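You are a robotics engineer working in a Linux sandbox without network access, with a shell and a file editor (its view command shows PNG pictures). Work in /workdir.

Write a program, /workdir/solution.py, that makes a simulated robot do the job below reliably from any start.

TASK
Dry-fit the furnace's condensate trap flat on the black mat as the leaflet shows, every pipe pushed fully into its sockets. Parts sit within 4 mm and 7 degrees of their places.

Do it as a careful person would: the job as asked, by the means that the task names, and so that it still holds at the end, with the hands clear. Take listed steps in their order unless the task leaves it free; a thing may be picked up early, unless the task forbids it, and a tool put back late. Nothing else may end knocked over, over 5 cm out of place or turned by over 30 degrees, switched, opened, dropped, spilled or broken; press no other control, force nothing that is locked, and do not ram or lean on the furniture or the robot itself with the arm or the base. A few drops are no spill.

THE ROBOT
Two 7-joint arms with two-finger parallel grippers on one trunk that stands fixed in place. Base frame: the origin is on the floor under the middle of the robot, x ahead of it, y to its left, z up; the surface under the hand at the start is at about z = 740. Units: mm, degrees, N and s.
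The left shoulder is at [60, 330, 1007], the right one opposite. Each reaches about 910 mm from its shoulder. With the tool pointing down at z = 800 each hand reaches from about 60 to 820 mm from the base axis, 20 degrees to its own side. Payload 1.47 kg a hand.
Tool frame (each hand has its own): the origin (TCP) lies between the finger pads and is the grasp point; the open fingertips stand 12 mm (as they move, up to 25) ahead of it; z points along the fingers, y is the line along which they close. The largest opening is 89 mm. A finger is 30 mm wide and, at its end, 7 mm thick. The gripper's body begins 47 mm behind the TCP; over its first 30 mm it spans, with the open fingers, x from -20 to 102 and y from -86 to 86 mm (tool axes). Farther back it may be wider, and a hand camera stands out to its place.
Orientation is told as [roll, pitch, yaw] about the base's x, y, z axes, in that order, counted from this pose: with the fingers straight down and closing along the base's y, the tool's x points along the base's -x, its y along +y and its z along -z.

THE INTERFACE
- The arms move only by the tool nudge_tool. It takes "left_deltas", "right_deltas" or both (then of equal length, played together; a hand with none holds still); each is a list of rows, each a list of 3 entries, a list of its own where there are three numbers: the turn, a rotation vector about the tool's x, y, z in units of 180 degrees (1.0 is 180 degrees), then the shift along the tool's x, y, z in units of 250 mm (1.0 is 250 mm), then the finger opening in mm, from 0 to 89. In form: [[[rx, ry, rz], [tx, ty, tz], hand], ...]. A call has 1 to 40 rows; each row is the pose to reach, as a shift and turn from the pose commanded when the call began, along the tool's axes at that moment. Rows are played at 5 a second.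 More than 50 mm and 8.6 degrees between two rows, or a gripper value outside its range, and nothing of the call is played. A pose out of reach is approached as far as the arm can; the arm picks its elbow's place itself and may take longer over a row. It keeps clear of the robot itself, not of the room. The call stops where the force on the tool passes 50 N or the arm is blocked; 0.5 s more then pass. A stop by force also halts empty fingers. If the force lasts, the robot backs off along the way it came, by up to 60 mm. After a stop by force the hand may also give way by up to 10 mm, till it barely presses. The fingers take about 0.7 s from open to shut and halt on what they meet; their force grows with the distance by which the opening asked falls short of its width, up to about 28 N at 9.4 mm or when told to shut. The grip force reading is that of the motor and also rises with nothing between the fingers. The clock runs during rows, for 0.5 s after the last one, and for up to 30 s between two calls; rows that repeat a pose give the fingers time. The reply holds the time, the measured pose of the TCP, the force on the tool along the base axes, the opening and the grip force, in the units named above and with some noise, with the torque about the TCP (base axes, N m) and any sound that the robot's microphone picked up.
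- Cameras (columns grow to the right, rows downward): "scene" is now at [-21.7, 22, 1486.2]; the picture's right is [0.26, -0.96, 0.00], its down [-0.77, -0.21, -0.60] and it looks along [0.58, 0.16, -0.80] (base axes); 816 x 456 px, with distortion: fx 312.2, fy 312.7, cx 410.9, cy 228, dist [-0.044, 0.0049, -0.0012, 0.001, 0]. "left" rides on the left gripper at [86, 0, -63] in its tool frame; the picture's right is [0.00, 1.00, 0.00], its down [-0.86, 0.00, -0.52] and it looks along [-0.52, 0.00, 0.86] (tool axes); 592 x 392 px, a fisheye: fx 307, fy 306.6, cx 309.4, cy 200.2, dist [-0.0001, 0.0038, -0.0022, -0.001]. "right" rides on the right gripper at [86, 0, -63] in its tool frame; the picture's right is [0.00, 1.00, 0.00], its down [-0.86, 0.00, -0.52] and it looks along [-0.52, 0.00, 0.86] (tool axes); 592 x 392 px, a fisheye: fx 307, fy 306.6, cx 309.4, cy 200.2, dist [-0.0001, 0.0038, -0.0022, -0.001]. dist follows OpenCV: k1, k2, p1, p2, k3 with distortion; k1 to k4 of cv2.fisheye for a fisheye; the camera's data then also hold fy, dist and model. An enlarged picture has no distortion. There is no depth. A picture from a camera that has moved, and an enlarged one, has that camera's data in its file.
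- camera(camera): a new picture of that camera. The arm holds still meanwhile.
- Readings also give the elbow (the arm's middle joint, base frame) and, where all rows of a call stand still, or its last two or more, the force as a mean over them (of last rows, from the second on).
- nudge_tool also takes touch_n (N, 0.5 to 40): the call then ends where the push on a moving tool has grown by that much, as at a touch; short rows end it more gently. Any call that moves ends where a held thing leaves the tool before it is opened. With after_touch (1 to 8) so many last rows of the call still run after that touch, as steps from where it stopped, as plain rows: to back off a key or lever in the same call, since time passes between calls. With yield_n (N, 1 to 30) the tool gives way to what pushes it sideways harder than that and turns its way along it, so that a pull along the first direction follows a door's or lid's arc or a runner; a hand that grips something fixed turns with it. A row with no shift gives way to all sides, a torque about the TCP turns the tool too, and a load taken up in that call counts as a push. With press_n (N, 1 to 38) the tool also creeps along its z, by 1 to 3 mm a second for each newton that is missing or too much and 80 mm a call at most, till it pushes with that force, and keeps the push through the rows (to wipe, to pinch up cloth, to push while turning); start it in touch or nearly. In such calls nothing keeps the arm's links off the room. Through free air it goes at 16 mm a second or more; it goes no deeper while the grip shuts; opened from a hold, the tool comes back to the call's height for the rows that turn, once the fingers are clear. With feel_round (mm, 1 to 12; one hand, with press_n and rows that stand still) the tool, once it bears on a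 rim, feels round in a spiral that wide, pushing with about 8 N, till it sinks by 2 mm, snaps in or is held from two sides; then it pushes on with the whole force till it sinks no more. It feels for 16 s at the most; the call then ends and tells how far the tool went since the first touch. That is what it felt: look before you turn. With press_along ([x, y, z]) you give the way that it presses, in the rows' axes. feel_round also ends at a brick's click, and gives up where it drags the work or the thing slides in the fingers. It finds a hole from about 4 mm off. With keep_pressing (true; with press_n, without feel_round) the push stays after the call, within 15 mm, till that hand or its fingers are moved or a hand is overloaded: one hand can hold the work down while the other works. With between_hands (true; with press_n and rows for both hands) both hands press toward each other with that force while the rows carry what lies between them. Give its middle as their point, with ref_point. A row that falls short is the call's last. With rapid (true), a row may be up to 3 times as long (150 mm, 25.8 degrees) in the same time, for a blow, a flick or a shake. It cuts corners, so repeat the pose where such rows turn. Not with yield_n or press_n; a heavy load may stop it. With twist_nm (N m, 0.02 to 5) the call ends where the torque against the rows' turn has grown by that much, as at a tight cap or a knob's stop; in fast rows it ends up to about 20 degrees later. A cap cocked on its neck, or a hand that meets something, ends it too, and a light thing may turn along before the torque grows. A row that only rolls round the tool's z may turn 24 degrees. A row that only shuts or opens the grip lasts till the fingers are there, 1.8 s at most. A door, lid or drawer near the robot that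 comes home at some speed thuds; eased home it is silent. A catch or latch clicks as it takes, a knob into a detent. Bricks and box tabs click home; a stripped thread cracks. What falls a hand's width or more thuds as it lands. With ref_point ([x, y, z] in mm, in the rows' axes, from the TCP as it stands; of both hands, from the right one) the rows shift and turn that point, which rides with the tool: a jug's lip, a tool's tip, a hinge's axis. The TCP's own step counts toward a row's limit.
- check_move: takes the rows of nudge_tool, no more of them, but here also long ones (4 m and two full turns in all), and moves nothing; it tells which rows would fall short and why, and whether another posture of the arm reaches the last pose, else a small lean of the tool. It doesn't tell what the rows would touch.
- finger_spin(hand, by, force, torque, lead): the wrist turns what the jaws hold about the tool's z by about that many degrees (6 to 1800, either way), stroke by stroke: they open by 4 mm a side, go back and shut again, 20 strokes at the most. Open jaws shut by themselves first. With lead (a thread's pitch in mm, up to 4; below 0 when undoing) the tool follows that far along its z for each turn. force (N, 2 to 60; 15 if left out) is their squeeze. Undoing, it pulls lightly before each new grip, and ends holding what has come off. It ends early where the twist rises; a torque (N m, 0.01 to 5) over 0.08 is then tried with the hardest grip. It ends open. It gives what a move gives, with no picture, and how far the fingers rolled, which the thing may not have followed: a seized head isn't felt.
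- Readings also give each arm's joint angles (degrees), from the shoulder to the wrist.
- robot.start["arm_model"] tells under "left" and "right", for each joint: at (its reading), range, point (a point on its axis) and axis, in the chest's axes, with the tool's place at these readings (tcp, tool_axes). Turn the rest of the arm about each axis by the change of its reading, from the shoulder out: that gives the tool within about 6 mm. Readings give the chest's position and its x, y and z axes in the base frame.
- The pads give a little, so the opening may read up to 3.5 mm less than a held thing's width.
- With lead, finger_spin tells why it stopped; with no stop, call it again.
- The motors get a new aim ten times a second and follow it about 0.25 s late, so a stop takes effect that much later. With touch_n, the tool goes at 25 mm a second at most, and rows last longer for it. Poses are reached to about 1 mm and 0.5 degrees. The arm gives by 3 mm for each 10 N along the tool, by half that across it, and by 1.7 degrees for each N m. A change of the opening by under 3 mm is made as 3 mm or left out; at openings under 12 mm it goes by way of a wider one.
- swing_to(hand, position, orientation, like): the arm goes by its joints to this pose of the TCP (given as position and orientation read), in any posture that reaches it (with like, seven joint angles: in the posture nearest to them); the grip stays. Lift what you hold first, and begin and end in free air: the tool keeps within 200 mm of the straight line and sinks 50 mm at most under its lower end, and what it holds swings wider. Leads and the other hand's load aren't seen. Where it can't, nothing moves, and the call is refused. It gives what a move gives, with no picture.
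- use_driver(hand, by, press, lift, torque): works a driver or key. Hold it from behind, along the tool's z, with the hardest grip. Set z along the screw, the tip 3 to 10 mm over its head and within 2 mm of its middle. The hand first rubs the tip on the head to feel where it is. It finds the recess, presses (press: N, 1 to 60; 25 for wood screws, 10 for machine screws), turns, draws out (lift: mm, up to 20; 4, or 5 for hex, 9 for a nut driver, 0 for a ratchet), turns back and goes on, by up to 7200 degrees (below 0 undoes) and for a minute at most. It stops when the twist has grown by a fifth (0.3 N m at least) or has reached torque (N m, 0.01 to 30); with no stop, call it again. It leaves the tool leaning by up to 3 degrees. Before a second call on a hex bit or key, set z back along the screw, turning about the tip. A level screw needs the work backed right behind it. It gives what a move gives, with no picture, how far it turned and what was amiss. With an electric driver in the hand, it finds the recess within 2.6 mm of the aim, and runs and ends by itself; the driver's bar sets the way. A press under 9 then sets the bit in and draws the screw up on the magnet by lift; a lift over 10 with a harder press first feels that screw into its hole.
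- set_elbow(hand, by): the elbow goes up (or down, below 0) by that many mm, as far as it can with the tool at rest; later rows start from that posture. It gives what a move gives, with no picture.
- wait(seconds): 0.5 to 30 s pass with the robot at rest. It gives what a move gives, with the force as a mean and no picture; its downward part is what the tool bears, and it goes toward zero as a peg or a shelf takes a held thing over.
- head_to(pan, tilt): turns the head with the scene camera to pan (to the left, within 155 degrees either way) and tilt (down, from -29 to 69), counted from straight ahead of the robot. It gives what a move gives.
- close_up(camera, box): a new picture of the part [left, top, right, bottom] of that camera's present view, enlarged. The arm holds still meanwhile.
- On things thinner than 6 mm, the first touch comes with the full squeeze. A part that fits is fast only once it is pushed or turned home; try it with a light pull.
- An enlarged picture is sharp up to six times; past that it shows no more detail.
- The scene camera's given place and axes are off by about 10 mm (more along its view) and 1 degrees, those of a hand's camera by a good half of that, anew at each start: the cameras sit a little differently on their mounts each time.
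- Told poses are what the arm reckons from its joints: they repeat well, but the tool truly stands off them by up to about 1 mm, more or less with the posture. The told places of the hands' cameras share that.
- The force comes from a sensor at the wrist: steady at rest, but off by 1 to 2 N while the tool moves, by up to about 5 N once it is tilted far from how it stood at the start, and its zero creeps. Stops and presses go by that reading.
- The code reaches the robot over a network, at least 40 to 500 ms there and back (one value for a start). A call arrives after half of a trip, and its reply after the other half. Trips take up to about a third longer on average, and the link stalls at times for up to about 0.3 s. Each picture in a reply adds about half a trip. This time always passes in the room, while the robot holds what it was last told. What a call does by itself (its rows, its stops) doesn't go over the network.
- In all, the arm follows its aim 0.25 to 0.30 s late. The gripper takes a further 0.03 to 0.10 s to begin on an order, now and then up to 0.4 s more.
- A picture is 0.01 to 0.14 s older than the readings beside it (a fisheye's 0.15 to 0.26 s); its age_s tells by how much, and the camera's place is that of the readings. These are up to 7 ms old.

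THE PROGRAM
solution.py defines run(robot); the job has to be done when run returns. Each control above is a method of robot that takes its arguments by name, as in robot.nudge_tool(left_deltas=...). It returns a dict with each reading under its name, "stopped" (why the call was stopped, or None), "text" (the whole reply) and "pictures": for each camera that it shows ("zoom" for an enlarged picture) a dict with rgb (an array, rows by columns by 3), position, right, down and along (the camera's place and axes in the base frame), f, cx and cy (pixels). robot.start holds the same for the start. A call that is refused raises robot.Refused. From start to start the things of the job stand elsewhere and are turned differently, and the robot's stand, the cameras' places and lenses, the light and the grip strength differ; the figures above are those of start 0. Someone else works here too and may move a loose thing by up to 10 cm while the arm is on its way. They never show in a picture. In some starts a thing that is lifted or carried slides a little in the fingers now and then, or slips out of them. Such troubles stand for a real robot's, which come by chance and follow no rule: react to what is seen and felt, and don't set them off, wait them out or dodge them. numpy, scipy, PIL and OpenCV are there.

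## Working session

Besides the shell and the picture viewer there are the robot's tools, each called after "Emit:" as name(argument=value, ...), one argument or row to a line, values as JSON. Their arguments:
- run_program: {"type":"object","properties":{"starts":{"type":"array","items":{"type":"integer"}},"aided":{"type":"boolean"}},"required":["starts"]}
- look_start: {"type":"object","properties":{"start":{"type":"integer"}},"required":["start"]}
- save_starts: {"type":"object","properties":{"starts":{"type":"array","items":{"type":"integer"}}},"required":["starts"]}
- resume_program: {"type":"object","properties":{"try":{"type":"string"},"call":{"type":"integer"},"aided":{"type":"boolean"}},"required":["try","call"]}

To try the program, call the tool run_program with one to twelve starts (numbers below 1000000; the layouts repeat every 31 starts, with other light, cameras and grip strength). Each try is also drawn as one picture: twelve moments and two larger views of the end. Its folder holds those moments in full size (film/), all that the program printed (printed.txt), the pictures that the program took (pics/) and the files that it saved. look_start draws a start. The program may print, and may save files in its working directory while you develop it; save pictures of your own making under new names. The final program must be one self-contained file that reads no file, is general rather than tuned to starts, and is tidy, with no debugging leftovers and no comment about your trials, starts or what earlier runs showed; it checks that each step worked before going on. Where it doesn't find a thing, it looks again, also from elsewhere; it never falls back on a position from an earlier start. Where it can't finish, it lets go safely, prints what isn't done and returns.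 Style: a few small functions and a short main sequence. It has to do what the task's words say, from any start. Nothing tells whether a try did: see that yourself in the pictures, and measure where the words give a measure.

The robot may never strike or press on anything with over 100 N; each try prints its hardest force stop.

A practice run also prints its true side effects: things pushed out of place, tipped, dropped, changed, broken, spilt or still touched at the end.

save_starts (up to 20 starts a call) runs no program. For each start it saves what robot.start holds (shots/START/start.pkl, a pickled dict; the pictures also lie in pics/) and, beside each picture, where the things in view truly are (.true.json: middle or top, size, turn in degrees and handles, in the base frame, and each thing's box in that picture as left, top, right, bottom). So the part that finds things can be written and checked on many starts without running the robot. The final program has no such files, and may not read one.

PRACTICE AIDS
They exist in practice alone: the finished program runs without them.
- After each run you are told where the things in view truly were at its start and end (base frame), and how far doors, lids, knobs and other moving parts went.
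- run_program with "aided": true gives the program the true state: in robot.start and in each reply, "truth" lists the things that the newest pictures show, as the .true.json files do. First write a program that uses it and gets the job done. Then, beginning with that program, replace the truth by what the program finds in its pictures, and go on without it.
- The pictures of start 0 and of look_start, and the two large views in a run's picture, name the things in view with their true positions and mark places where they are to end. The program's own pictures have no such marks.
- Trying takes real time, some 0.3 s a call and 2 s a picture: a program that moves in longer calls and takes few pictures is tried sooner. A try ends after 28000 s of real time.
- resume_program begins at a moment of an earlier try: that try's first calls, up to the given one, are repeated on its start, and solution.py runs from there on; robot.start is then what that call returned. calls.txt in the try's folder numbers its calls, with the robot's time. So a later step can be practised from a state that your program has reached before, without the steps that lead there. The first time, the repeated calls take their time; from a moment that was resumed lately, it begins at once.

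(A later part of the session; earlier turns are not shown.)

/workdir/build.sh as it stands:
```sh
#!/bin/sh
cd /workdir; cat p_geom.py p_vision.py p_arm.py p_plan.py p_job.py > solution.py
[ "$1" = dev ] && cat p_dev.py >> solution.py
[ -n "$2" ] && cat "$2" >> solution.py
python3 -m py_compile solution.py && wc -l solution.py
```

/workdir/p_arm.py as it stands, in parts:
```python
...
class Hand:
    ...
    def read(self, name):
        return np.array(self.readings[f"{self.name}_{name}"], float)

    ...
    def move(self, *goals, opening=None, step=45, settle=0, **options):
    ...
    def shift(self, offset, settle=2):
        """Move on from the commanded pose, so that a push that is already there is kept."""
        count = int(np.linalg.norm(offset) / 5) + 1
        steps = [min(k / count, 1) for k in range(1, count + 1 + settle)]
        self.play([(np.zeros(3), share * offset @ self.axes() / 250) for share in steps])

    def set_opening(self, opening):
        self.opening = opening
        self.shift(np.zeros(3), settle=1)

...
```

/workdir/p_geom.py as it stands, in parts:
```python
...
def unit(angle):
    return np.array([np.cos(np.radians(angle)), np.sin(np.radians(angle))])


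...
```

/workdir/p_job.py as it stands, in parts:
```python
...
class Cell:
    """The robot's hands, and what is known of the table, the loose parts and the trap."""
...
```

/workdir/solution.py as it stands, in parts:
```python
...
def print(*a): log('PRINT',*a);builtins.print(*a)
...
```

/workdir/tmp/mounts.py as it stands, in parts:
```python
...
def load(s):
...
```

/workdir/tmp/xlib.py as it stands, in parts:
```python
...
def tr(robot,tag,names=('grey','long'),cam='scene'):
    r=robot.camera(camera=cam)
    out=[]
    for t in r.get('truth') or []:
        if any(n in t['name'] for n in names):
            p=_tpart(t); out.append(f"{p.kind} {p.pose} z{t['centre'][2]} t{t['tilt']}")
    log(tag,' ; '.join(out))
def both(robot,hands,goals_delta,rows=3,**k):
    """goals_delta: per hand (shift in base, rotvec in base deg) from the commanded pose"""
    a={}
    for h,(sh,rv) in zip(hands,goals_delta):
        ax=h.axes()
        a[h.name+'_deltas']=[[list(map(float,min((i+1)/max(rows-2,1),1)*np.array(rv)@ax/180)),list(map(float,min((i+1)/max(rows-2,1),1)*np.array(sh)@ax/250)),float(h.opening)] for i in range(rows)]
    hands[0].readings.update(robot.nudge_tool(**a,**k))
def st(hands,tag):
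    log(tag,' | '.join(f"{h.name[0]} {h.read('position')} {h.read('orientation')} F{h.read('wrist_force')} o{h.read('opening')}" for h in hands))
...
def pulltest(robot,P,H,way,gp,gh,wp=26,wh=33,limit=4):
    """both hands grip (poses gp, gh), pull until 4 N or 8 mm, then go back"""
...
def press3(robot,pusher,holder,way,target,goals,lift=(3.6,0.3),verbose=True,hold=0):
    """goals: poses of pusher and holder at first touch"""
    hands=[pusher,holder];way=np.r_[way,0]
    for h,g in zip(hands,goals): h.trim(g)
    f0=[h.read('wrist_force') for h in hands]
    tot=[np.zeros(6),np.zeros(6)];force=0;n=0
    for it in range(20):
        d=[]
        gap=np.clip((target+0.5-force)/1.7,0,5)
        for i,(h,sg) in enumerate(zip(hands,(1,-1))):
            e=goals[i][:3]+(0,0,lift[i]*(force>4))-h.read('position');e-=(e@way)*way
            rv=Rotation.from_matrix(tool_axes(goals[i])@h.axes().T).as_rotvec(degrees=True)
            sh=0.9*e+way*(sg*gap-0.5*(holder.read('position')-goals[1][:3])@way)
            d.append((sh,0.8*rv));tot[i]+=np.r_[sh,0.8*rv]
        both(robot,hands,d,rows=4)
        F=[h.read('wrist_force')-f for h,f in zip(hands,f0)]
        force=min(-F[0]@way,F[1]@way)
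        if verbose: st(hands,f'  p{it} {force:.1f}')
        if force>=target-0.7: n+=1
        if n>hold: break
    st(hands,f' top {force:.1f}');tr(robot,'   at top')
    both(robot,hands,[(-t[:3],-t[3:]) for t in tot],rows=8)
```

```bash
cd /workdir; grep -v "stops so far" runs/015_start4/log.txt | cut -c1-230
```

```text
[1 t0] start grey tee [565.   44.3  90. ] z757.0 t0 ; long pipe [483.  44.   0.] z755.0 t88
[8 t246]  top 12.3 r [403.4  44.7 770.2] [-0.1  0.2  0.2] F[-12.    0.6   0.7] o13.9 | l [616.2  45.3 768. ] [   0.1    0.1 -179.8] F[12.4  0.2  0.1] o13.9
[9 t246]    at top grey tee [565.   45.3  90. ] z757.0 t0 ; long pipe [483.  45.   0.] z756.0 t90
[11 t248] pressed 12 grey tee [563.   44.3  90. ] z757.0 t0 ; long pipe [481.  44.   0.] z755.0 t88
[20 t259]    PULL force 0.4 opened 6.9
[38 t283]  top 17.4 r [403.1  44.5 770. ] [-0.2  0.5  0. ] F[-22.   -0.5   0.5] o13.5 | l [615.5  45.3 769.3] [  0.    0.  179.9] F[17.4  1.8  6.5] o13.9
[39 t283]    at top grey tee [565.   44.3  90. ] z757.0 t0 ; long pipe [482.  45.   0.] z756.0 t90
[41 t285] pressed 18 grey tee [564.   44.3  90. ] z757.0 t0 ; long pipe [482.  45.   0.] z755.0 t88
[49 t296]    PULL force 0.3 opened 5.0
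[61 t311]   p0 3.2 r [400.5  45.1 766.6] [ 0.  -0.1  0.3] F[-3.4  0.   0.2] o13.5 | l [613.8  45.  768.1] [   0.     0.  -179.9] F[ 3.2 -0.3 -0.2] o13.9
[62 t313]   p1 10.8 r [401.3  45.5 766.7] [-0.3  0.4  0.3] F[-12.3  -1.1   3.3] o13.5 | l [614.   45.6 768.8] [   0.1    0.6 -179.7] F[10.7 -0.5  0.1] o13.9
[63 t314]   p2 18.0 r [402.5  45.9 768.5] [0.1 0.5 0.3] F[-18.2   0.7   0.9] o13.5 | l [614.6  46.6 769. ] [  -0.1    0.7 -179.7] F[17.9 -0.5 -0.9] o13.9
[64 t316]   p3 23.2 r [403.5  44.5 769.8] [-0.1  0.4  0.4] F[-23.4   0.7   0.8] o13.5 | l [615.5  45.6 769.8] [  -0.1    0.6 -179.5] F[23.2 -0.9 -1.4] o13.9
[65 t317]   p4 24.6 r [403.4  44.5 769.8] [-0.1  0.6  0.1] F[-24.8   0.4   0.5] o13.5 | l [615.6  45.  768.6] [   0.2    0.4 -179.8] F[24.6 -0.7 -1. ] o13.9
[66 t318]   p5 24.7 r [403.4  44.  770.8] [-0.3  0.4  0.2] F[-24.9   1.2   0. ] o13.5 | l [615.9  44.6 768.2] [   0.1    0.  -179.9] F[24.9 -1.2 -0.3] o13.9
[66 t318]  top 24.7 r [403.4  44.  770.8] [-0.3  0.4  0.2] F[-24.9   1.2   0. ] o13.5 | l [615.9  44.6 768.2] [   0.1    0.  -179.9] F[24.9 -1.2 -0.3] o13.9
[67 t318]    at top grey tee [565.   44.3  90. ] z757.0 t0 ; long pipe [483.  44.   0.] z757.0 t90
[69 t321] pressed 24 grey tee [564.   44.3  90. ] z757.0 t0 ; long pipe [482.  44.   0.] z755.0 t88
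[77 t331]    PULL force 0.2 opened 5.2
[94 t353]  top 30.6 r [403.3  44.9 770.4] [0.1 0.6 0. ] F[-30.7   1.4   0.1] o13.9 | l [615.3  44.2 768.6] [ -0.1   0.1 179.9] F[30.4 -1.6 -0.7] o14.5
[95 t353]    at top grey tee [564.   44.3  90. ] z757.0 t0 ; long pipe [482.  44.   0.] z757.0 t90
[97 t355] pressed 30 grey tee [564.   44.3  90. ] z757.0 t0 ; long pipe [481.  44.   0.] z755.0 t88
[106 t366]    PULL force 0.3 opened 8.3
[128 t395]  top 35.1 r [403.8  44.4 770.8] [ 0.   0.4 -0.1] F[-35.1   0.1   0.3] o13.5 | l [616.1  43.9 768.5] [ -0.2  -0.1 179.8] F[35.3 -0.3 -1. ] o13.9
[129 t395]    at top grey tee [565.   44.3  90. ] z757.0 t0 ; long pipe [483.  45.   0.] z757.0 t90
[131 t398] pressed 35 grey tee [564.   44.3  90. ] z757.0 t0 ; long pipe [482.  44.   0.] z755.0 t88
[139 t408]    PULL force 0.5 opened 5.4
[154 t427]   p0 3.9 r [400.1  44.9 767.1] [0.2 0.  0.1] F[-3.3  0.3  0.6] o13.9 | l [613.2  45.1 768.5] [  0.1   0.2 180. ] F[ 4.5 -0.6 -0.3] o13.9
[155 t428]   p1 11.2 r [401.7  45.6 766.8] [-0.5  0.4  0.2] F[-12.    0.4   2.4] o13.5 | l [614.1  45.2 769.6] [  -0.1    0.7 -179.7] F[11.3 -0.8 -0.5] o13.9
[156 t429]   p2 18.4 r [402.2  45.4 768.3] [-0.1  0.4  0.5] F[-18.8   0.9   1.1] o13.5 | l [614.5  46.4 769.4] [  -0.1    0.8 -179.7] F[18.5 -1.1 -1.2] o13.9
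[157 t431]   p3 26.0 r [403.2  45.6 768.7] [-0.3  0.5  0.3] F[-25.8   1.1   0.9] o13.5 | l [615.2  46.7 769. ] [   0.     0.8 -179.4] F[26.1 -0.9 -2. ] o13.9
[158 t432]   p4 32.8 r [403.5  45.  769.6] [-0.2  0.5  0.4] F[-32.5   1.2   1.2] o13.5 | l [615.6  46.  770.1] [   0.     0.7 -179.4] F[32.9 -1.1 -2.1] o13.9
[159 t434]   p5 39.8 r [403.   45.1 769.7] [-0.3  0.6  0.3] F[-39.6   1.8   1.3] o13.5 | l [614.9  45.5 769.9] [   0.3    0.7 -179.8] F[39.9 -1.8 -1.9] o13.9
[160 t435]   p6 40.0 r [403.6  44.8 769.8] [0.2 0.4 0.2] F[-39.7   1.7   0.8] o13.5 | l [615.6  44.9 768.3] [  -0.1    0.1 -179.9] F[40.1 -2.  -1.8] o13.9
[160 t435]  top 40.0 r [403.6  44.8 769.8] [0.2 0.4 0.2] F[-39.7   1.7   0.8] o13.5 | l [615.6  44.9 768.3] [  -0.1    0.1 -179.9] F[40.1 -2.  -1.8] o13.9
[161 t435]    at top grey tee [565.2  45.3  91. ] z757.0 t0 ; long pipe [483.  44.   1.] z756.0 t90
[163 t438] pressed 40 grey tee [564.   43.3  90. ] z757.0 t0 ; long pipe [481.  44.   0.] z755.0 t88
[172 t450]    PULL force 0.3 opened 8.2
[190 t474]  top 44.1 r [403.4  44.2 770.9] [0.2 0.5 0.1] F[-43.9   1.5   0.9] o13.5 | l [615.5  44.3 768.2] [  -0.1   -0.2 -179.9] F[44.1 -1.1 -1.8] o13.9
[191 t474]    at top grey tee [564.   44.3  90. ] z757.0 t0 ; long pipe [483.  43.   0.] z757.0 t90
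[193 t476] pressed 44 grey tee [564.   43.3  90. ] z757.0 t0 ; long pipe [482.  43.   0.] z755.0 t88
[201 t487]    PULL force 0.7 opened 5.3
[213 t500] end grey tee [564.2  44.3  91. ] z757.0 t0 ; long pipe [482.  44.   0.] z755.0 t88
[213 t500] END
```

```bash
cd /workdir; for r in 006; do echo == $r; grep -n "def run" -A60 runs/${r}_start2/solution.py | cut -c1-220; cut -c1-200 runs/${r}_start2/log.txt | tail -75; done; cat runs/006_start2/calls.txt | head -5; cat runs/007_start2/calls.txt | head -3
```

```text
== 006
110:def run(robot):
111-    g=Rig(robot); G=(380,0)
112-    for k in range(22):
113-        g.rel('left',[(0,-1,0),(0,-2,0),(0,-2,0)]);both(g,k)
114-        if k%4==3: print(short(g.pic('left')['truth'],G,90))
115-        if abs(g.r['left_wrist_force'][1])>40: break
116-    print(short(g.pic('left')['truth'],G,90))
117-    for k in range(16):
118-        g.rel('left',[(0,2,0),(0,4,0),(0,4,0)]);both(g,k)
119-        if k%4==3: print(short(g.pic('left')['truth'],G,90))
120-    g.save()
0 L [380.8, 42.2, 773.5] [-2.7, 9.5, 0.4] R [380.6, -82.6, 769.1] [2.4, -6.6, 1.8] d 124.9 
1 L [380.9, 41.7, 773.5] [-3.0, 12.0, 1.4] R [380.6, -83.3, 769.0] [2.5, -8.2, 2.2] d 125.1 
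2 L [381.0, 41.0, 773.5] [-3.0, 13.9, 1.6] R [380.8, -83.9, 769.2] [2.4, -9.6, 2.2] d 125.0 
3 L [381.2, 40.3, 773.6] [-3.1, 15.7, 2.0] R [380.7, -84.5, 769.1] [2.6, -11.1, 2.4] d 124.9 
grey trap te [391.0, -47.0, 757.0] y0.0 t0; long drain p [381.0, 35.0, 756.0] y0.0 t90
4 L [381.4, 39.3, 773.4] [-3.0, 18.0, 3.0] R [380.9, -85.6, 769.0] [3.2, -13.4, 1.8] d 125.0 
5 L [381.5, 38.5, 773.3] [-3.5, 20.3, 4.2] R [380.8, -86.5, 769.1] [2.9, -15.4, 2.3] d 125.1 
6 L [381.4, 37.6, 773.6] [-3.6, 22.9, 4.5] R [380.5, -87.3, 769.1] [3.1, -16.7, 2.1] d 125.0 
7 L [381.6, 36.8, 773.4] [-3.6, 24.7, 4.8] R [380.9, -88.1, 769.1] [3.1, -18.3, 2.1] d 125.0 
grey trap te [391.0, -50.0, 757.0] y0.0 t0; long drain p [382.0, 32.0, 756.0] y0.0 t90
8 L [381.7, 35.6, 773.5] [-3.7, 27.4, 5.7] R [380.8, -88.9, 769.0] [2.9, -20.3, 2.7] d 124.6 
9 L [382.0, 34.9, 773.4] [-3.5, 29.3, 6.4] R [380.8, -89.8, 769.0] [3.2, -21.8, 3.1] d 124.8 
10 L [381.9, 34.2, 773.5] [-3.7, 31.0, 7.2] R [380.8, -90.3, 769.0] [3.0, -22.8, 3.4] d 124.6 
11 L [382.0, 33.6, 773.5] [-3.6, 32.8, 7.9] R [380.9, -90.5, 769.1] [3.1, -23.6, 3.9] d 124.2 
grey trap te [391.0, -53.0, 757.0] y0.0 t0; long drain p [382.0, 29.0, 756.0] y0.0 t90
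12 L [381.9, 32.5, 773.2] [-3.6, 34.5, 8.5] R [380.8, -91.4, 769.1] [3.3, -25.1, 4.6] d 124.0 
13 L [381.8, 31.5, 772.9] [-2.9, 35.6, 7.3] R [380.8, -91.7, 769.5] [3.0, -26.4, 4.7] d 123.3 
14 L [381.8, 30.4, 772.4] [-3.0, 36.5, 7.8] R [380.9, -92.2, 769.5] [2.7, -27.2, 5.1] d 122.6 
15 L [381.8, 28.8, 772.2] [-3.1, 36.3, 7.5] R [381.1, -92.9, 769.2] [2.8, -28.4, 5.5] d 121.7 
grey trap te [391.0, -55.0, 757.0] y0.0 t0; long drain p [382.0, 27.0, 756.0] y0.0 t91
16 L [381.7, 26.0, 771.8] [-3.0, 34.6, 5.5] R [381.1, -93.4, 769.2] [2.7, -29.1, 5.8] d 119.4 
17 L [381.7, 24.8, 771.9] [-2.9, 37.0, 5.9] R [381.0, -93.9, 769.1] [3.0, -30.0, 5.4] d 118.7 
18 L [382.2, 22.3, 771.6] [-3.8, 36.4, 5.6] R [381.1, -94.1, 769.0] [2.9, -30.1, 5.3] d 116.4 
19 L [381.7, 21.2, 771.3] [-2.9, 37.0, 5.5] R [381.1, -94.3, 769.0] [3.0, -30.6, 5.6] d 115.5 
grey trap te [391.0, -57.0, 757.0] y0.0 t0; long drain p [382.0, 25.0, 756.0] y0.0 t90
20 L [381.8, 18.8, 771.3] [-2.3, 36.1, 4.2] R [381.3, -94.4, 769.0] [3.0, -30.7, 5.9] d 113.2 
21 L [382.0, 16.9, 770.9] [-2.7, 36.2, 4.8] R [381.4, -94.4, 769.0] [3.2, -30.2, 5.5] d 111.3 
grey trap te [391.0, -57.0, 757.0] y0.0 t0; long drain p [382.0, 25.0, 756.0] y0.0 t90
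0 L [381.8, 16.9, 770.8] [-1.7, 28.7, 1.9] R [381.3, -94.4, 769.0] [3.2, -30.4, 5.3] d 111.3 
1 L [381.1, 18.6, 770.9] [-2.5, 24.6, 0.9] R [380.6, -92.8, 769.0] [2.7, -26.8, 4.9] d 111.4 
2 L [381.1, 20.7, 770.8] [-2.2, 21.2, -0.5] R [380.2, -90.5, 768.8] [2.1, -23.4, 5.2] d 111.2 
3 L [380.9, 23.3, 770.7] [-2.1, 17.6, -2.2] R [380.2, -88.0, 768.7] [2.2, -18.2, 3.6] d 111.3 
grey trap te [390.0, -51.0, 757.0] y0.0 t0; long drain p [381.0, 31.0, 756.0] y0.0 t91
4 L [380.3, 25.2, 770.9] [-1.6, 14.5, -2.4] R [379.9, -86.2, 769.0] [2.1, -14.7, 2.8] d 111.4 
5 L [380.0, 27.5, 771.1] [-1.3, 11.1, -2.9] R [379.5, -83.8, 769.1] [1.5, -10.4, 2.3] d 111.3 
6 L [380.1, 29.3, 771.3] [-1.7, 8.3, -2.4] R [379.7, -82.5, 769.4] [2.0, -7.5, 1.6] d 111.8 
7 L [380.0, 31.5, 772.1] [-2.0, 4.2, -2.5] R [380.0, -80.4, 770.0] [1.8, -3.8, 1.6] d 111.9 
grey trap te [390.0, -43.0, 758.0] y0.0 t1; long drain p [380.0, 39.0, 757.0] y0.0 t91
8 L [380.0, 33.2, 772.6] [-1.6, 2.0, -3.2] R [380.0, -78.9, 770.6] [1.5, -1.5, 2.0] d 112.1 
9 L [379.8, 35.5, 772.8] [-1.3, -2.8, -3.2] R [380.2, -76.5, 770.7] [1.3, 3.6, 2.4] d 112.0 
10 L [379.8, 37.6, 773.4] [-1.1, -6.2, -3.4] R [380.1, -74.7, 771.0] [1.3, 7.0, 2.5] d 112.3 
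11 L [379.8, 39.4, 773.6] [-1.3, -9.6, -3.2] R [380.2, -73.0, 771.5] [1.7, 10.1, 2.3] d 112.4 
grey trap te [390.0, -36.0, 760.0] y0.0 t1; long drain p [380.0, 47.0, 759.0] y0.0 t91
12 L [379.9, 42.3, 774.4] [-1.3, -12.8, -3.7] R [379.9, -71.2, 772.2] [1.3, 13.4, 2.4] d 113.5 
13 L [380.9, 52.5, 773.9] [-0.2, 0.2, -0.5] R [379.7, -78.0, 769.2] [0.3, 1.0, -0.6] d 130.6 
14 L [380.8, 56.8, 774.0] [-0.2, 0.0, -0.5] R [380.2, -78.0, 769.5] [0.3, 0.9, -0.5] d 134.9 
15 L [380.1, 60.6, 773.8] [-0.2, 0.1, -0.5] R [380.2, -78.0, 769.5] [0.4, 0.9, -0.6] d 138.7 
grey trap te [390.0, -41.0, 758.0] y0.0 t1; long drain p [380.0, 68.0, 759.0] y0.0 t92
1 5.5 s swing_to
2 11.2 s swing_to
3 12.6 s nudge_tool
4 12.9 s camera
5 16.3 s nudge_tool
1 5.5 s swing_to
2 11.2 s swing_to
3 12.6 s nudge_tool
```

```bash
cd /workdir; sed -n 18,52p runs/008_start2/calls.txt | tr '\n' ';'; echo; grep -n "def run" -A40 runs/005_start2/solution.py | cut -c1-200 | head -50; tail -5 runs/012_start14/log.txt | cut -c1-200; python3 - <<'E'
import pickle
for r in('012_start14','012_start4'):
    v=pickle.load(open(f'/workdir/runs/{r}/views.pkl','rb'))
    for t in v[-1]['truth']:
        if 'long' in t['name'] or 'grey' in t['name']: print(r,t)
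E
```

```text
18 33.6 s nudge_tool;19 35.0 s nudge_tool;20 36.3 s nudge_tool;21 36.6 s camera;22 39.9 s nudge_tool;23 41.1 s nudge_tool;24 42.4 s nudge_tool;25 42.6 s camera;26 43.1 s camera;27 43.5 s close_up;28 43.9 s close_up;29 47.2 s nudge_tool;30 51.0 s nudge_tool;31 52.5 s nudge_tool;32 53.9 s nudge_tool;33 55.4 s nudge_tool;34 56.8 s nudge_tool;35 58.2 s nudge_tool;36 59.7 s nudge_tool;37 63.6 s nudge_tool;38 65.1 s nudge_tool;39 66.6 s nudge_tool;40 68.0 s nudge_tool;41 69.5 s nudge_tool;42 70.9 s nudge_tool;43 72.4 s nudge_tool;44 76.2 s nudge_tool;45 77.7 s nudge_tool;46 79.1 s nudge_tool;47 80.6 s nudge_tool;48 82.1 s nudge_tool;49 83.6 s nudge_tool;50 85.0 s nudge_tool;51 89.0 s nudge_tool;52 90.5 s nudge_tool;
105:def run(robot):
106-    g=Rig(robot); tr=robot.start['truth']
107-    g.swing('right',tool((450,-150,900),270,15),[9.6,-5.6,9.4,136.7,21.3,45.9,94.5])
108-    g.swing('left',tool((450,250,900),90,15),[9.6,-5.6,9.4,136.7,21.3,45.9,94.5])
109-    t=find(tr,'grey');c=np.array(t['centre'])-9.8*unit(t['yaw']);c[2]=756.7
110-    h=t['yaw']-90;T=grasp(c+35*unit(h),h,15,33)
111-    g.move('right',up(T,60),op=48);g.pic('right');g.move('right',T,touch_n=8,fine=1);g.show('right','at');g.pic('right')
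112-    g.grip('right',0);g.show('right','gripped');g.pic('right')
113-    g.move('right',up(T,50));g.show('right','lifted');g.pic('right')
114-    G=np.array([380,-40,756.7]);T=grasp(G+35*unit(270),270,15,33)
115-    g.move('right',up(T,50));g.move('right',T,fine=1);g.show('right','placed');print(short(g.pic('right')['truth'],G))
116-    t=find(tr,'long');c=np.array(t['centre']);c[2]=753.3;h=t['yaw']+90
117-    T=grasp(c,h,15,26)
118-    g.move('left',up(T,60),op=40);g.move('left',T,touch_n=8,fine=1);g.show('left','at')
119-    g.grip('left',0);g.show('left','gripped');g.move('left',up(T,60));g.show('left','lifted');g.pic('left')
120-    P=G+(36+6+65)*unit(90);P[2]=753.3;T=up(grasp(P,90,15,26),3.4)
121-    g.move('left',up(T,50));g.move('left',T,fine=1);g.show('left','staged');g.show('right')
122-    print(short(g.pic('left')['truth'],G));g.pic('right');g.pic('left',[230,200,390,360]);g.pic('right',[230,200,390,360])
123-    for k in range(16):
124-        g.rel('left',[(0,-1,0),(0,-2,0),(0,-2,0)]);g.show('left',str(k));g.show('right','     ');print(g.extra(),end='')
125-        if abs(g.r['left_wrist_force'][1])>38: break
126-    print(short(g.pic('left')['truth'],G));g.pic('right');g.pic('scene',[330,200,480,330])
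127-    g.save()
[191 t414]   reply: right joints allow a turn about the tool's z of: [340.0, -30.0]
[192 t414]  measure trap [527.6  45.9  -2. ] offset [ 7.1  1.2 -0.9] s1.00 err[ 0.6 -0.2 -1.1] z755.0 tilt89 host err[-1.  -0.4  0. ] z757.0 tilt0
[192 t414] PRINT Not done: 13 parts are not fitted; the long pipe did not stay in its place.
[193 t420]   reply: right joints allow a turn about the tool's z of: [270.0, -230.0]
[193 t420] END
012_start14 {'name': 'grey trap tee', 'centre': [529.0, 56.0, 757.0], 'size': [53.0, 72.0, 33.0], 'yaw': 88.0, 'tilt': 0, 'foot_top_z': [740.0, 773.0]}
012_start14 {'name': 'long drain pipe', 'centre': [438.0, 48.0, 755.0], 'size': [26.0, 26.0, 130.0], 'yaw': -90.0, 'tilt': 89, 'foot_top_z': [735.0, 775.0]}
012_start4 {'name': 'grey trap tee', 'centre': [571.0, 55.0, 757.0], 'size': [53.0, 72.0, 33.0], 'yaw': 91.0, 'tilt': 0, 'foot_top_z': [740.0, 773.0]}
012_start4 {'name': 'long drain pipe', 'centre': [477.0, 45.0, 755.0], 'size': [26.0, 26.0, 130.0], 'yaw': -90.0, 'tilt': 89, 'foot_top_z': [740.0, 770.0]}
```

```bash
cd /workdir; cat tmp/xlib.py - > tmp/e1.py <<'E'
def _run(robot):
    c=Cell(robot);L,R=c.hands;L.opening=14;R.opening=21
    way=unit(-90)
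    st(c.hands,'s');tr(robot,'start')
    L.shift(np.array([0,-3.,0]));L.shift(np.array([0,3.,0]))
    L.set_opening(40);R.set_opening(47)
    P=np.array([380.3,126,767.5,90,0.]);H=np.array([380.3,-94,767.5,270,0.])
    gp=np.array([380.3,75,768,90,0.]);gh=np.array([380.3,-75,767.5,270,0.])
    L.move(P+(0,8,0,0,0),step=15);R.move(H+(0,-8,0,0,0),step=15)
    L.set_opening(14);R.set_opening(14);L.move(P);R.move(H)
    tr(robot,'ready')
    press3(robot,L,R,way,42,(P,H),verbose=True,hold=1)
    tr(robot,'pressed A (end push, backstop)')
    if pulltest(robot,L,R,way,gp,gh): return
    R.set_opening(47);R.move(gh,step=15);R.set_opening(10)
    press3(robot,L,R,way,31,(P,gh),verbose=True,hold=1)
    tr(robot,'pressed B (end push, host gripped)')
    R.set_opening(47);R.move(H+(0,-8,0,0,0),step=15)
    if pulltest(robot,L,R,way,gp,gh): return
    L.set_opening(40);L.move(gp+(0,15,0,0,0),step=15);L.set_opening(0)
    press3(robot,L,R,way,34,(gp+(0,15,0,0,0),H),verbose=True,hold=0)
    tr(robot,'pressed C (grip push, backstop)')
    L.set_opening(40);L.move(P+(0,8,0,0,0),step=15)
    if pulltest(robot,L,R,way,gp,gh): return
E
./build.sh dev tmp/e1.py
```

```text
1312 solution.py
```

Emit:
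resume_program(
  try="008_start2",
  call=29,
  aided=true,
)

```text
start 2: the program crashed; ended at 100 s after 36 calls; force stops 3, the hardest at 60 N; side effects: none; picture: runs/016_start2/film.png
truly, at the start (base frame, mm): grey trap tee middle [514.0, -33.0, 757.0], turned -14.0 degrees; long drain pipe middle [459.0, 397.0, 753.0], turned -84.0 degrees; trap elbow middle [474.0, -154.0, 757.0], turned -118.0 degrees; short drain pipe middle [608.0, 244.0, 753.0], turned -105.0 degrees; trap elbow middle [606.0, -473.0, 757.0], turned 42.0 degrees; medium drain pipe middle [442.0, 347.0, 753.0], turned -87.0 degrees; white trap tee middle [606.0, -161.0, 757.0], turned -180.0 degrees; medium drain pipe middle [510.0, 154.0, 753.0], turned -104.0 degrees; short drain pipe middle [503.0, 238.0, 753.0], turned -99.0 degrees; hose barb middle [583.0, -387.0, 757.0], turned -56.0 degrees; short drain pipe middle [670.0, 354.0, 753.0], turned -98.0 degrees; cleanout cap middle [589.0, -308.0, 757.0], turned -104.0 degrees; short drain pipe middle [749.0, 222.0, 753.0], turned 7.0 degrees; threaded adapter middle [516.0, -255.0, 757.0], turned -94.0 degrees
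truly, at the end (base frame, mm): grey trap tee middle [389.0, -41.0, 757.0], turned 0.0 degrees; long drain pipe middle [380.0, 41.0, 755.0], turned 0.0 degrees; trap elbow middle [474.0, -154.0, 757.0], turned -118.0 degrees; short drain pipe middle [608.0, 244.0, 753.0], turned -105.0 degrees; trap elbow middle [606.0, -473.0, 757.0], turned 42.0 degrees; medium drain pipe middle [442.0, 347.0, 753.0], turned -87.0 degrees; white trap tee middle [606.0, -161.0, 757.0], turned -180.0 degrees; medium drain pipe middle [510.0, 154.0, 753.0], turned -104.0 degrees; short drain pipe middle [503.0, 238.0, 753.0], turned -99.0 degrees; hose barb middle [583.0, -387.0, 757.0], turned -56.0 degrees; short drain pipe middle [670.0, 354.0, 753.0], turned -98.0 degrees; cleanout cap middle [589.0, -308.0, 757.0], turned -104.0 degrees; short drain pipe middle [749.0, 222.0, 753.0], turned 7.0 degrees; threaded adapter middle [516.0, -255.0, 757.0], turned -94.0 degrees
Traceback (most recent call last):
  File "solution.py", line 1209, in run
    try: _run(_Spy(robot))
         ~~~~^^^^^^^^^^^^^
  File "solution.py", line 1302, in _run
    if pulltest(robot,L,R,way,gp,gh): return
       ~~~~~~~~^^^^^^^^^^^^^^^^^^^^^
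  File "solution.py", line 1255, in pulltest
    P.move(gp,step=20,settle=1);H.move(gh,step=20,settle=1)
    ~~~~~~^^^^^^^^^^^^^^^^^^^^^
  File "solution.py", line 494, in move
    self.play([(Rotation.from_matrix(axes.T @ tool_axes(pose)).as_rotvec() / np.pi,
    ~~~~~~~~~^^^^^^^^^^^^^^^^^^^^^^^^^^^^^^^^^^^^^^^^^^^^^^^^^^^^^^^^^^^^^^^^^^^^^^
  File "solution.py", line 484, in play
    raise Trouble(f"the {self.name} hand was stopped: {self.readings['stopped']}")
<run_path>.Trouble: the left hand was stopped: stopped in row 3 (left hand): the force on the tool passed its limit at 60 N (the readings are from after the stop); the commanded pose is now the measured one
```

```bash
cd /workdir; grep -v "stops so far" runs/016_start2/log.txt | cut -c1-230
```

```text
[0 t0] s l [380.2  48.9 774.2] [  0.  -15.2 -90.1] F[-1.7  0.2 -1.1] o26.0 | r [380.9 -78.2 770.4] [ -0.2 -14.8  90. ] F[2. 1. 0.] o33.2
[1 t0] start grey tee [380.3 -40.2   1. ] z758.0 t1 ; long pipe [380.  44.  90.] z757.0 t91
[12 t62] ready grey tee [379.3 -41.2   1. ] z757.0 t0 ; long pipe [380.  44.  90.] z755.0 t92
[13 t64]   p0 2.7 l [380.2 122.6 768.5] [  0.1   0.2 -90. ] F[-0.5  2.7  1.1] o14.0 | r [380.  -90.6 768.3] [ 0.1  0.1 89.6] F[ 0.1 -3.7  1.3] o14.0
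[14 t66]   p1 10.9 l [380.  122.3 768.4] [ -0.1   0.5 -89.6] F[-0.8 17.   7.4] o14.0 | r [380.4 -90.7 768.1] [ 0.2  0.  89.8] F[ -1.4 -10.6   5.8] o14.0
[15 t68]   p2 17.9 l [380.1 122.  768.1] [ -0.3   0.2 -89.5] F[ 0.1 27.   6.3] o14.4 | r [380.5 -91.  768. ] [ 0.1  0.1 89.7] F[ -0.9 -17.6   8.1] o14.0
[16 t69]   p3 27.3 l [379.6 120.8 768.9] [ -0.6   0.6 -89.5] F[-0.1 36.   4.8] o14.4 | r [380.6 -91.7 768. ] [ 0.1  0.4 89.6] F[ -1.  -27.   11.4] o14.0
[17 t71]   p4 35.2 l [379.7 120.2 769.8] [ -0.6   0.9 -89.5] F[-0.2 46.4  5.2] o14.0 | r [380.7 -92.  768. ] [ 0.2  0.4 89.6] F[ -0.6 -34.9  14. ] o14.0
[18 t72]   p5 0.6 l [379.6 120.5 769.3] [ -0.3   1.1 -89.6] F[-0.1  0.6 -0.4] o14.0 | r [380.2 -92.8 767.9] [ 0.3  0.5 89.8] F[-0.1 -0.6 -0.3] o14.0
[19 t74]   p6 11.0 l [380.  120.4 768.5] [ -0.4   0.  -89.5] F[-2.4 13.4  6.9] o14.4 | r [380.6 -92.5 767.8] [ 0.1  0.3 89.6] F[ -1.2 -10.7   4.3] o14.4
[20 t75]   p7 18.8 l [379.5 120.2 768.6] [ -0.3   0.3 -89.5] F[-0.1 23.4  3.5] o14.4 | r [380.7 -92.5 767.8] [ 0.4  0.3 89.7] F[ -0.8 -18.5   6.6] o14.4
[21 t77]   p8 27.0 l [379.8 119.9 769.5] [ -0.2   0.8 -89.5] F[-0.8 32.7  4.6] o14.4 | r [380.6 -92.6 767.8] [ 0.4  0.2 89.5] F[ -0.5 -26.7   9.3] o14.4
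[22 t79]   p9 36.3 l [380.6 119.5 769.6] [ -0.4   0.7 -89.6] F[-0.6 41.6  5.3] o14.4 | r [380.6 -92.7 767.8] [ 0.3  0.4 89.5] F[ -1.7 -36.   13.3] o14.4
[23 t80]   p10 41.9 l [379.7 119.3 770.3] [ -0.4   0.6 -89.5] F[ 0.  48.4  5. ] o14.4 | r [380.7 -92.8 767.8] [ 0.1  0.3 89.7] F[ -1.2 -41.6  14.6] o14.4
[24 t82]   p11 1.1 l [379.7 119.8 770.1] [ -0.1   0.7 -89.7] F[ 0.   1.1 -0.6] o14.0 | r [381.2 -93.5 767.6] [-0.2  0.5 89.8] F[ 0.3 -1.1  0.2] o14.0
[25 t84]   p12 11.0 l [379.8 119.6 768.6] [ -0.2  -0.1 -89.6] F[-1.4 13.8  6.2] o14.0 | r [380.5 -93.3 767.6] [ 0.   0.2 89.8] F[  0.3 -10.7   2.5] o14.0
[26 t85]   p13 19.2 l [379.9 119.4 768.7] [ -0.3   0.2 -89.6] F[-0.4 22.7  5.1] o14.0 | r [380.4 -93.3 767.5] [ 0.1  0.2 89.6] F[  0.8 -18.9   5.2] o14.0
[27 t87]   p14 27.8 l [379.8 119.4 769.3] [ -0.3   0.6 -89.6] F[-0.5 31.5  4.8] o14.0 | r [380.3 -93.3 767.5] [ 0.4  0.5 89.4] F[  0.3 -27.5   7. ] o14.0
[28 t88]   p15 37.4 l [380.2 119.1 769.8] [ -0.4   0.7 -89.7] F[-0.2 40.3  4.6] o14.0 | r [380.4 -93.3 767.5] [ 0.4  0.5 89.7] F[  0.4 -37.1  10.1] o14.0
[29 t90]   p16 40.9 l [379.9 119.  769.9] [ -0.4   0.5 -89.7] F[-0.3 45.6  4.9] o14.0 | r [380.4 -93.4 767.5] [ 0.2  0.4 89.7] F[ -0.2 -40.6  11.5] o14.0
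[30 t92]   p17 42.6 l [379.5 118.8 770.5] [  0.1   0.4 -89.6] F[ 0.  46.5  4.1] o14.0 | r [380.4 -93.6 767.5] [-0.1  0.2 89.8] F[ -0.6 -42.3  12.3] o14.0
[30 t92]  top 42.6 l [379.5 118.8 770.5] [  0.1   0.4 -89.6] F[ 0.  46.5  4.1] o14.0 | r [380.4 -93.6 767.5] [-0.1  0.2 89.8] F[ -0.6 -42.3  12.3] o14.0
[31 t92]    at top grey tee [379.3 -43.    0. ] z757.0 t0 ; long pipe [379.  39.  90.] z756.0 t91
[33 t95] pressed A (end push, backstop) grey tee [379.3 -41.    0. ] z757.0 t0 ; long pipe [380.  41.  90.] z755.0 t92
[36 t100] Traceback (most recent call last):
  File "solution.py", line 1209, in run
    try: _run(_Spy(robot))
         ~~~~^^^^^^^^^^^^^
  File "solution.py", line 1302, in _run
    if pulltest(robot,L,R,way,gp,gh): return
       ~~~~~~~~^^^^^^^^^^^^^^^^^^^^^
  File "solution.py", line 1255, in pulltest
    P.move(gp,step=20,settle=1);H.move(gh,step=20,settle=1)
    ~~~~~~^^^^^^^^^^^^^^^^^^^^^
  File "solution.py", line 494, in move
    self.play([(Rotation.from_matrix(axes.T @ tool_axes(pose)).as_rotvec() / np.pi,
    ~~~~~~~~~^^^^^^^^^^^^^^^^^^^^^^^^^^^^^^^^^^^^^^^^^^^^^^^^^^^^^^^^^^^^^^^^^^^^^^
                (pose[:3] - position) @ axes / 250) for pose in path[first:first + 40]], **options)
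                ^^^^^^^^^^^^^^^^^^^^^^^^^^^^^^^^^^^^^^^^^^^^^^^^^^^^^^^^^^^^^^^^^^^^^^^^^^^^^^^^^^^
  File "solution.py", line 484, in play
    raise Trouble(f"the {self.name} hand was stopped: {self.readings['stopped']}")
<run_path>.Trouble: the left hand was stopped: stopped in row 3 (left hand): the force on the tool passed its limit at 60 N (the readings are from after the stop); the commanded pose is now the measured one

[36 t100] END
```

```bash
cd /workdir; python3 - <<'E'
s=open('tmp/xlib.py').read()
s=s.replace("""            sh=0.9*e+way*(sg*gap-0.5*(holder.read('position')-goals[1][:3])@way)
            d.append((sh,0.8*rv));tot[i]+=np.r_[sh,0.8*rv]
        both(robot,hands,d,rows=4)
""","""            sh=0.9*e+way*(sg*gap-0.5*(holder.read('position')-goals[1][:3])@way)
            sh[2]+=0.35*max(h.read('wrist_force')[2]-f0[i][2]-1,0)
            d.append((sh,0.8*rv));tot[i]+=np.r_[sh,0.8*rv]
        both(robot,hands,d,rows=4)
        if pusher.readings['stopped']: tot=[np.zeros(6),np.zeros(6)]
""")
s=s.replace("gap=np.clip((target+0.5-force)/1.7,0,5)","gap=np.clip((target+0.5-force)/2.2,0,4)")
open('tmp/xlib.py','w').write(s)
e=open('tmp/e1.py').read()
open('tmp/e1.py','w').write(s+e[e.index('def _run'):].replace('way,42','way,40'))
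E
./build.sh dev tmp/e1.py
```

```text
1314 solution.py
```

Emit:
resume_program(
  try="008_start2",
  call=29,
  aided=true,
)

```text
start 2: the program ran to its end; ended at 220 s after 118 calls; force stops 0; side effects: none; picture: runs/017_start2/film.png
truly, at the start (base frame, mm): grey trap tee middle [514.0, -33.0, 757.0], turned -14.0 degrees; long drain pipe middle [459.0, 397.0, 753.0], turned -84.0 degrees; trap elbow middle [474.0, -154.0, 757.0], turned -118.0 degrees; short drain pipe middle [608.0, 244.0, 753.0], turned -105.0 degrees; trap elbow middle [606.0, -473.0, 757.0], turned 42.0 degrees; medium drain pipe middle [442.0, 347.0, 753.0], turned -87.0 degrees; white trap tee middle [606.0, -161.0, 757.0], turned -180.0 degrees; medium drain pipe middle [510.0, 154.0, 753.0], turned -104.0 degrees; short drain pipe middle [503.0, 238.0, 753.0], turned -99.0 degrees; hose barb middle [583.0, -387.0, 757.0], turned -56.0 degrees; short drain pipe middle [670.0, 354.0, 753.0], turned -98.0 degrees; cleanout cap middle [589.0, -308.0, 757.0], turned -104.0 degrees; short drain pipe middle [749.0, 222.0, 753.0], turned 7.0 degrees; threaded adapter middle [516.0, -255.0, 757.0], turned -94.0 degrees
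truly, at the end (base frame, mm): grey trap tee middle [390.0, -42.0, 757.0], turned 0.0 degrees; long drain pipe middle [380.0, 42.0, 755.0], turned 0.0 degrees; trap elbow middle [474.0, -154.0, 757.0], turned -118.0 degrees; medium drain pipe middle [442.0, 347.0, 753.0], turned -87.0 degrees; white trap tee middle [606.0, -161.0, 757.0], turned -180.0 degrees; medium drain pipe middle [510.0, 154.0, 753.0], turned -104.0 degrees; short drain pipe middle [670.0, 354.0, 753.0], turned -98.0 degrees; cleanout cap middle [589.0, -308.0, 757.0], turned -104.0 degrees; short drain pipe middle [749.0, 222.0, 753.0], turned 7.0 degrees
```

```bash
cd /workdir; grep -v "stops so far" runs/017_start2/log.txt | cut -c1-230
```

```text
[0 t0] s l [380.2  48.9 774.2] [  0.  -15.2 -90.1] F[-1.7  0.2 -1.1] o26.0 | r [380.9 -78.2 770.4] [ -0.2 -14.8  90. ] F[2. 1. 0.] o33.2
[1 t0] start grey tee [380.3 -40.2   1. ] z758.0 t1 ; long pipe [380.  44.  90.] z757.0 t91
[12 t62] ready grey tee [379.3 -41.2   1. ] z757.0 t0 ; long pipe [380.  44.  89.] z755.0 t92
[16 t69]   p0 2.3 l [380.  122.8 767.4] [  0.1   0.  -90. ] F[-0.3  2.2  0. ] o14.0 | r [380.4 -90.4 766.8] [ 0.1  0.1 89.5] F[-0.1 -2.5 -0.2] o14.0
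[17 t70]   p1 9.1 l [380.  121.  766.7] [ -0.6   0.3 -89.8] F[-1.1 10.7  2.9] o14.0 | r [380.2 -91.9 766.7] [ 0.2  0.1 89.7] F[ 0.8 -8.9  0.2] o14.0
[18 t72]   p2 15.4 l [379.6 119.7 769.8] [ -0.3   0.5 -89.7] F[-1.  17.   1.2] o14.0 | r [380.3 -92.4 767.3] [ 0.1  0.4 90. ] F[  0.6 -15.2   0.9] o14.0
[19 t74]   p3 21.8 l [379.4 119.4 770.3] [ -0.1   0.6 -89.8] F[-0.3 24.   1.3] o14.0 | r [380.3 -93.1 766.8] [ 0.   0.3 89.7] F[  0.1 -21.6   2.5] o14.0
[20 t75]   p4 28.7 l [380.1 118.2 769.7] [ -0.3   0.4 -89.8] F[-0.7 30.9  1.8] o14.0 | r [380.1 -94.2 767.3] [ 0.2  0.4 89.5] F[  0.2 -28.5   2. ] o14.0
[21 t77]   p5 35.9 l [379.9 117.9 769.8] [ -0.3   0.3 -89.7] F[-0.8 36.9  0.4] o14.0 | r [380.  -94.4 767.3] [ 0.4  0.6 89.6] F[  1.5 -35.7   2.3] o14.0
[22 t79]   p6 39.3 l [379.6 118.3 770.1] [ -0.3   0.4 -89.8] F[-1.2 39.2 -0.2] o14.0 | r [379.7 -94.1 766.9] [ 0.2  0.3 89.7] F[  1.5 -40.4   1.6] o14.0
[23 t80]   p7 39.9 l [379.7 118.3 770.5] [ -0.1   0.1 -89.9] F[-1.3 39.9 -0.9] o14.0 | r [380.1 -94.2 766.9] [ 0.   0.  89.9] F[  1.1 -39.7   0.1] o14.0
[23 t80]  top 39.9 l [379.7 118.3 770.5] [ -0.1   0.1 -89.9] F[-1.3 39.9 -0.9] o14.0 | r [380.1 -94.2 766.9] [ 0.   0.  89.9] F[  1.1 -39.7   0.1] o14.0
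[24 t80]    at top grey tee [379.3 -43.    0. ] z757.0 t0 ; long pipe [380.  39.  90.] z757.0 t90
[26 t83] pressed A (end push, backstop) grey tee [380.3 -40.    0. ] z757.0 t0 ; long pipe [381.  42.  90.] z755.0 t92
[34 t96]    PULL force 0.3 opened 5.1
[51 t121]   p0 4.7 l [379.8 123.8 767.1] [ -0.1   0.6 -89.9] F[0.4 5.  2.1] o13.6 | r [380.4 -73.  767.2] [-0.1  0.  90.4] F[-0.6 -4.7  2. ] o32.8
[52 t122]   p1 10.6 l [379.5 123.1 769.7] [ -0.4   0.4 -89.8] F[ 0.6 12.2 -0.2] o13.6 | r [379.9 -73.7 767.6] [ 0.2  0.1 89.8] F[ -0.2 -10.6   2.1] o32.8
[53 t124]   p2 18.0 l [379.5 122.9 769.5] [ -0.2   0.3 -89.6] F[ 0.2 20.2  0.8] o13.6 | r [380.2 -73.8 767.7] [ 0.4  0.3 89.9] F[ -2.2 -18.    5.2] o32.8
[54 t126]   p3 23.3 l [379.7 122.  769.8] [ -0.2   0.5 -89.7] F[ 0.3 26.9  1.1] o13.6 | r [379.9 -74.  767.6] [-0.1  0.5 89.7] F[ -0.2 -23.3   3. ] o32.8
[55 t128]   p4 29.8 l [380.1 121.4 770.2] [ -0.4   0.6 -89.7] F[-0.5 32.8  0.9] o13.6 | r [380.2 -74.6 767.3] [ 0.3  0.4 89.7] F[ -0.6 -29.8   3.7] o32.8
[56 t129]   p5 32.0 l [379.9 120.8 770.1] [ -0.2   0.3 -90. ] F[ 0.8 32.9 -0.7] o13.6 | r [380.3 -75.1 767.3] [ 0.3  0.5 89.7] F[ -0.7 -32.    2.3] o32.8
[57 t131]   p6 31.3 l [379.6 120.1 771. ] [ -0.1   0.1 -89.9] F[ 0.1 31.2 -1.9] o13.6 | r [379.8 -75.9 767.2] [ 0.1  0.2 89.6] F[ -0.4 -31.3   1.1] o32.8
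[57 t131]  top 31.3 l [379.6 120.1 771. ] [ -0.1   0.1 -89.9] F[ 0.1 31.2 -1.9] o13.6 | r [379.8 -75.9 767.2] [ 0.1  0.2 89.6] F[ -0.4 -31.3   1.1] o32.8
[58 t131]    at top grey tee [380.3 -41.    0. ] z757.0 t0 ; long pipe [380.  41.  90.] z757.0 t90
[60 t134] pressed B (end push, host gripped) grey tee [380.3 -40.    0. ] z757.0 t1 ; long pipe [380.  42.  90.] z756.0 t91
[71 t150]    PULL force 0.7 opened 7.1
[91 t180]   p0 5.5 l [379.8  88.5 767.6] [ -0.1  -0.1 -89.7] F[-0.1  5.8  0.9] o26.0 | r [380.6 -93.  767.1] [ 0.2  0.3 89.5] F[-0.7 -5.2  2. ] o14.0
[92 t182]   p1 11.3 l [380.   88.2 769.3] [ -0.4   0.7 -89.6] F[-0.2 11.5 -1.4] o26.0 | r [380.  -92.8 767.2] [ 0.4  0.2 89.7] F[  0.3 -11.    2.2] o14.0
[93 t184]   p2 17.6 l [379.9  87.7 769.7] [ -0.3   0.9 -89.7] F[ 0.2 17.7 -2.2] o26.0 | r [379.9 -93.1 767.4] [ 0.3  0.5 89.7] F[  0.2 -17.5   3.1] o14.0
[94 t185]   p3 23.0 l [379.6  87.8 770.2] [ -0.4   0.9 -89.9] F[ 0.5 23.7 -2.1] o26.0 | r [379.8 -93.1 767.7] [ 0.3  0.5 90. ] F[ -0.1 -22.7   3.2] o14.0
[95 t187]   p4 30.1 l [379.8  87.3 770.7] [ -0.1   0.3 -89.8] F[ 0.4 30.8 -1.6] o26.0 | r [379.8 -93.3 767.4] [ 0.1  0.5 89.8] F[ -1.5 -29.8   3.4] o14.0
[96 t189]   p5 33.0 l [380.3  86.8 770.8] [  0.    0.  -89.9] F[-0.3 34.4 -0.1] o26.0 | r [379.6 -93.7 767.2] [-0.1  0.2 89.7] F[ -0.2 -32.7   2.1] o14.0
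[97 t190]   p6 34.2 l [380.2  86.2 771.7] [ -0.1  -0.1 -89.8] F[-0.4 34.3 -1.1] o26.0 | r [380.1 -94.5 767.8] [ 0.2  0.1 90. ] F[  0.3 -34.1   0.3] o14.0
[97 t190]  top 34.2 l [380.2  86.2 771.7] [ -0.1  -0.1 -89.8] F[-0.4 34.3 -1.1] o26.0 | r [380.1 -94.5 767.8] [ 0.2  0.1 90. ] F[  0.3 -34.1   0.3] o14.0
[98 t190]    at top grey tee [380.3 -44.    0. ] z757.0 t0 ; long pipe [380.  38.  90.] z758.0 t90
[100 t193] pressed C (grip push, backstop) grey tee [380.3 -42.    0. ] z756.0 t0 ; long pipe [381.  42.  90.] z755.0 t91
[110 t208]    PULL force 0.1 opened 5.3
[118 t220] END
```

```bash
cd /workdir; cat tmp/xlib.py - > tmp/e1.py <<'E'
def _run(robot):
    c=Cell(robot);L,R=c.hands;L.opening=14;R.opening=21
    way=unit(-90)
    st(c.hands,'s');tr(robot,'start')
    L.set_opening(40);R.set_opening(47)
    tr(robot,'released')
    P=np.array([380.3,126,767.5,90,0.]);H=np.array([380.3,-94,767.5,270,0.])
    gp=np.array([380.3,75,768,90,0.]);gh=np.array([380.3,-75,767.5,270,0.])
    L.move(P+(0,8,0,0,0),step=15);R.move(H+(0,-8,0,0,0),step=15)
    tr(robot,'ready')
    pulltest(robot,L,R,way,gp,gh,limit=25)
    tr(robot,'end')
E
./build.sh dev tmp/e1.py
```

```text
1302 solution.py
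```

Emit:
resume_program(
  try="008_start2",
  call=85,
  aided=true,
)

```text
start 2: the program ran to its end; ended at 178 s after 25 calls; force stops 0; side effects: none; picture: runs/018_start2/film.png
truly, at the start (base frame, mm): grey trap tee middle [514.0, -33.0, 757.0], turned -14.0 degrees; long drain pipe middle [459.0, 397.0, 753.0], turned -84.0 degrees; trap elbow middle [474.0, -154.0, 757.0], turned -118.0 degrees; short drain pipe middle [608.0, 244.0, 753.0], turned -105.0 degrees; trap elbow middle [606.0, -473.0, 757.0], turned 42.0 degrees; medium drain pipe middle [442.0, 347.0, 753.0], turned -87.0 degrees; white trap tee middle [606.0, -161.0, 757.0], turned -180.0 degrees; medium drain pipe middle [510.0, 154.0, 753.0], turned -104.0 degrees; short drain pipe middle [503.0, 238.0, 753.0], turned -99.0 degrees; hose barb middle [583.0, -387.0, 757.0], turned -56.0 degrees; short drain pipe middle [670.0, 354.0, 753.0], turned -98.0 degrees; cleanout cap middle [589.0, -308.0, 757.0], turned -104.0 degrees; short drain pipe middle [749.0, 222.0, 753.0], turned 7.0 degrees; threaded adapter middle [516.0, -255.0, 757.0], turned -94.0 degrees
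truly, at the end (base frame, mm): grey trap tee middle [390.0, -41.0, 757.0], turned 0.0 degrees; long drain pipe middle [380.0, 43.0, 755.0], turned 0.0 degrees; trap elbow middle [474.0, -154.0, 757.0], turned -118.0 degrees; medium drain pipe middle [442.0, 347.0, 753.0], turned -87.0 degrees; white trap tee middle [606.0, -161.0, 757.0], turned -180.0 degrees; medium drain pipe middle [510.0, 154.0, 753.0], turned -104.0 degrees; short drain pipe middle [670.0, 354.0, 753.0], turned -98.0 degrees; cleanout cap middle [589.0, -308.0, 757.0], turned -104.0 degrees; short drain pipe middle [749.0, 222.0, 753.0], turned 7.0 degrees
```

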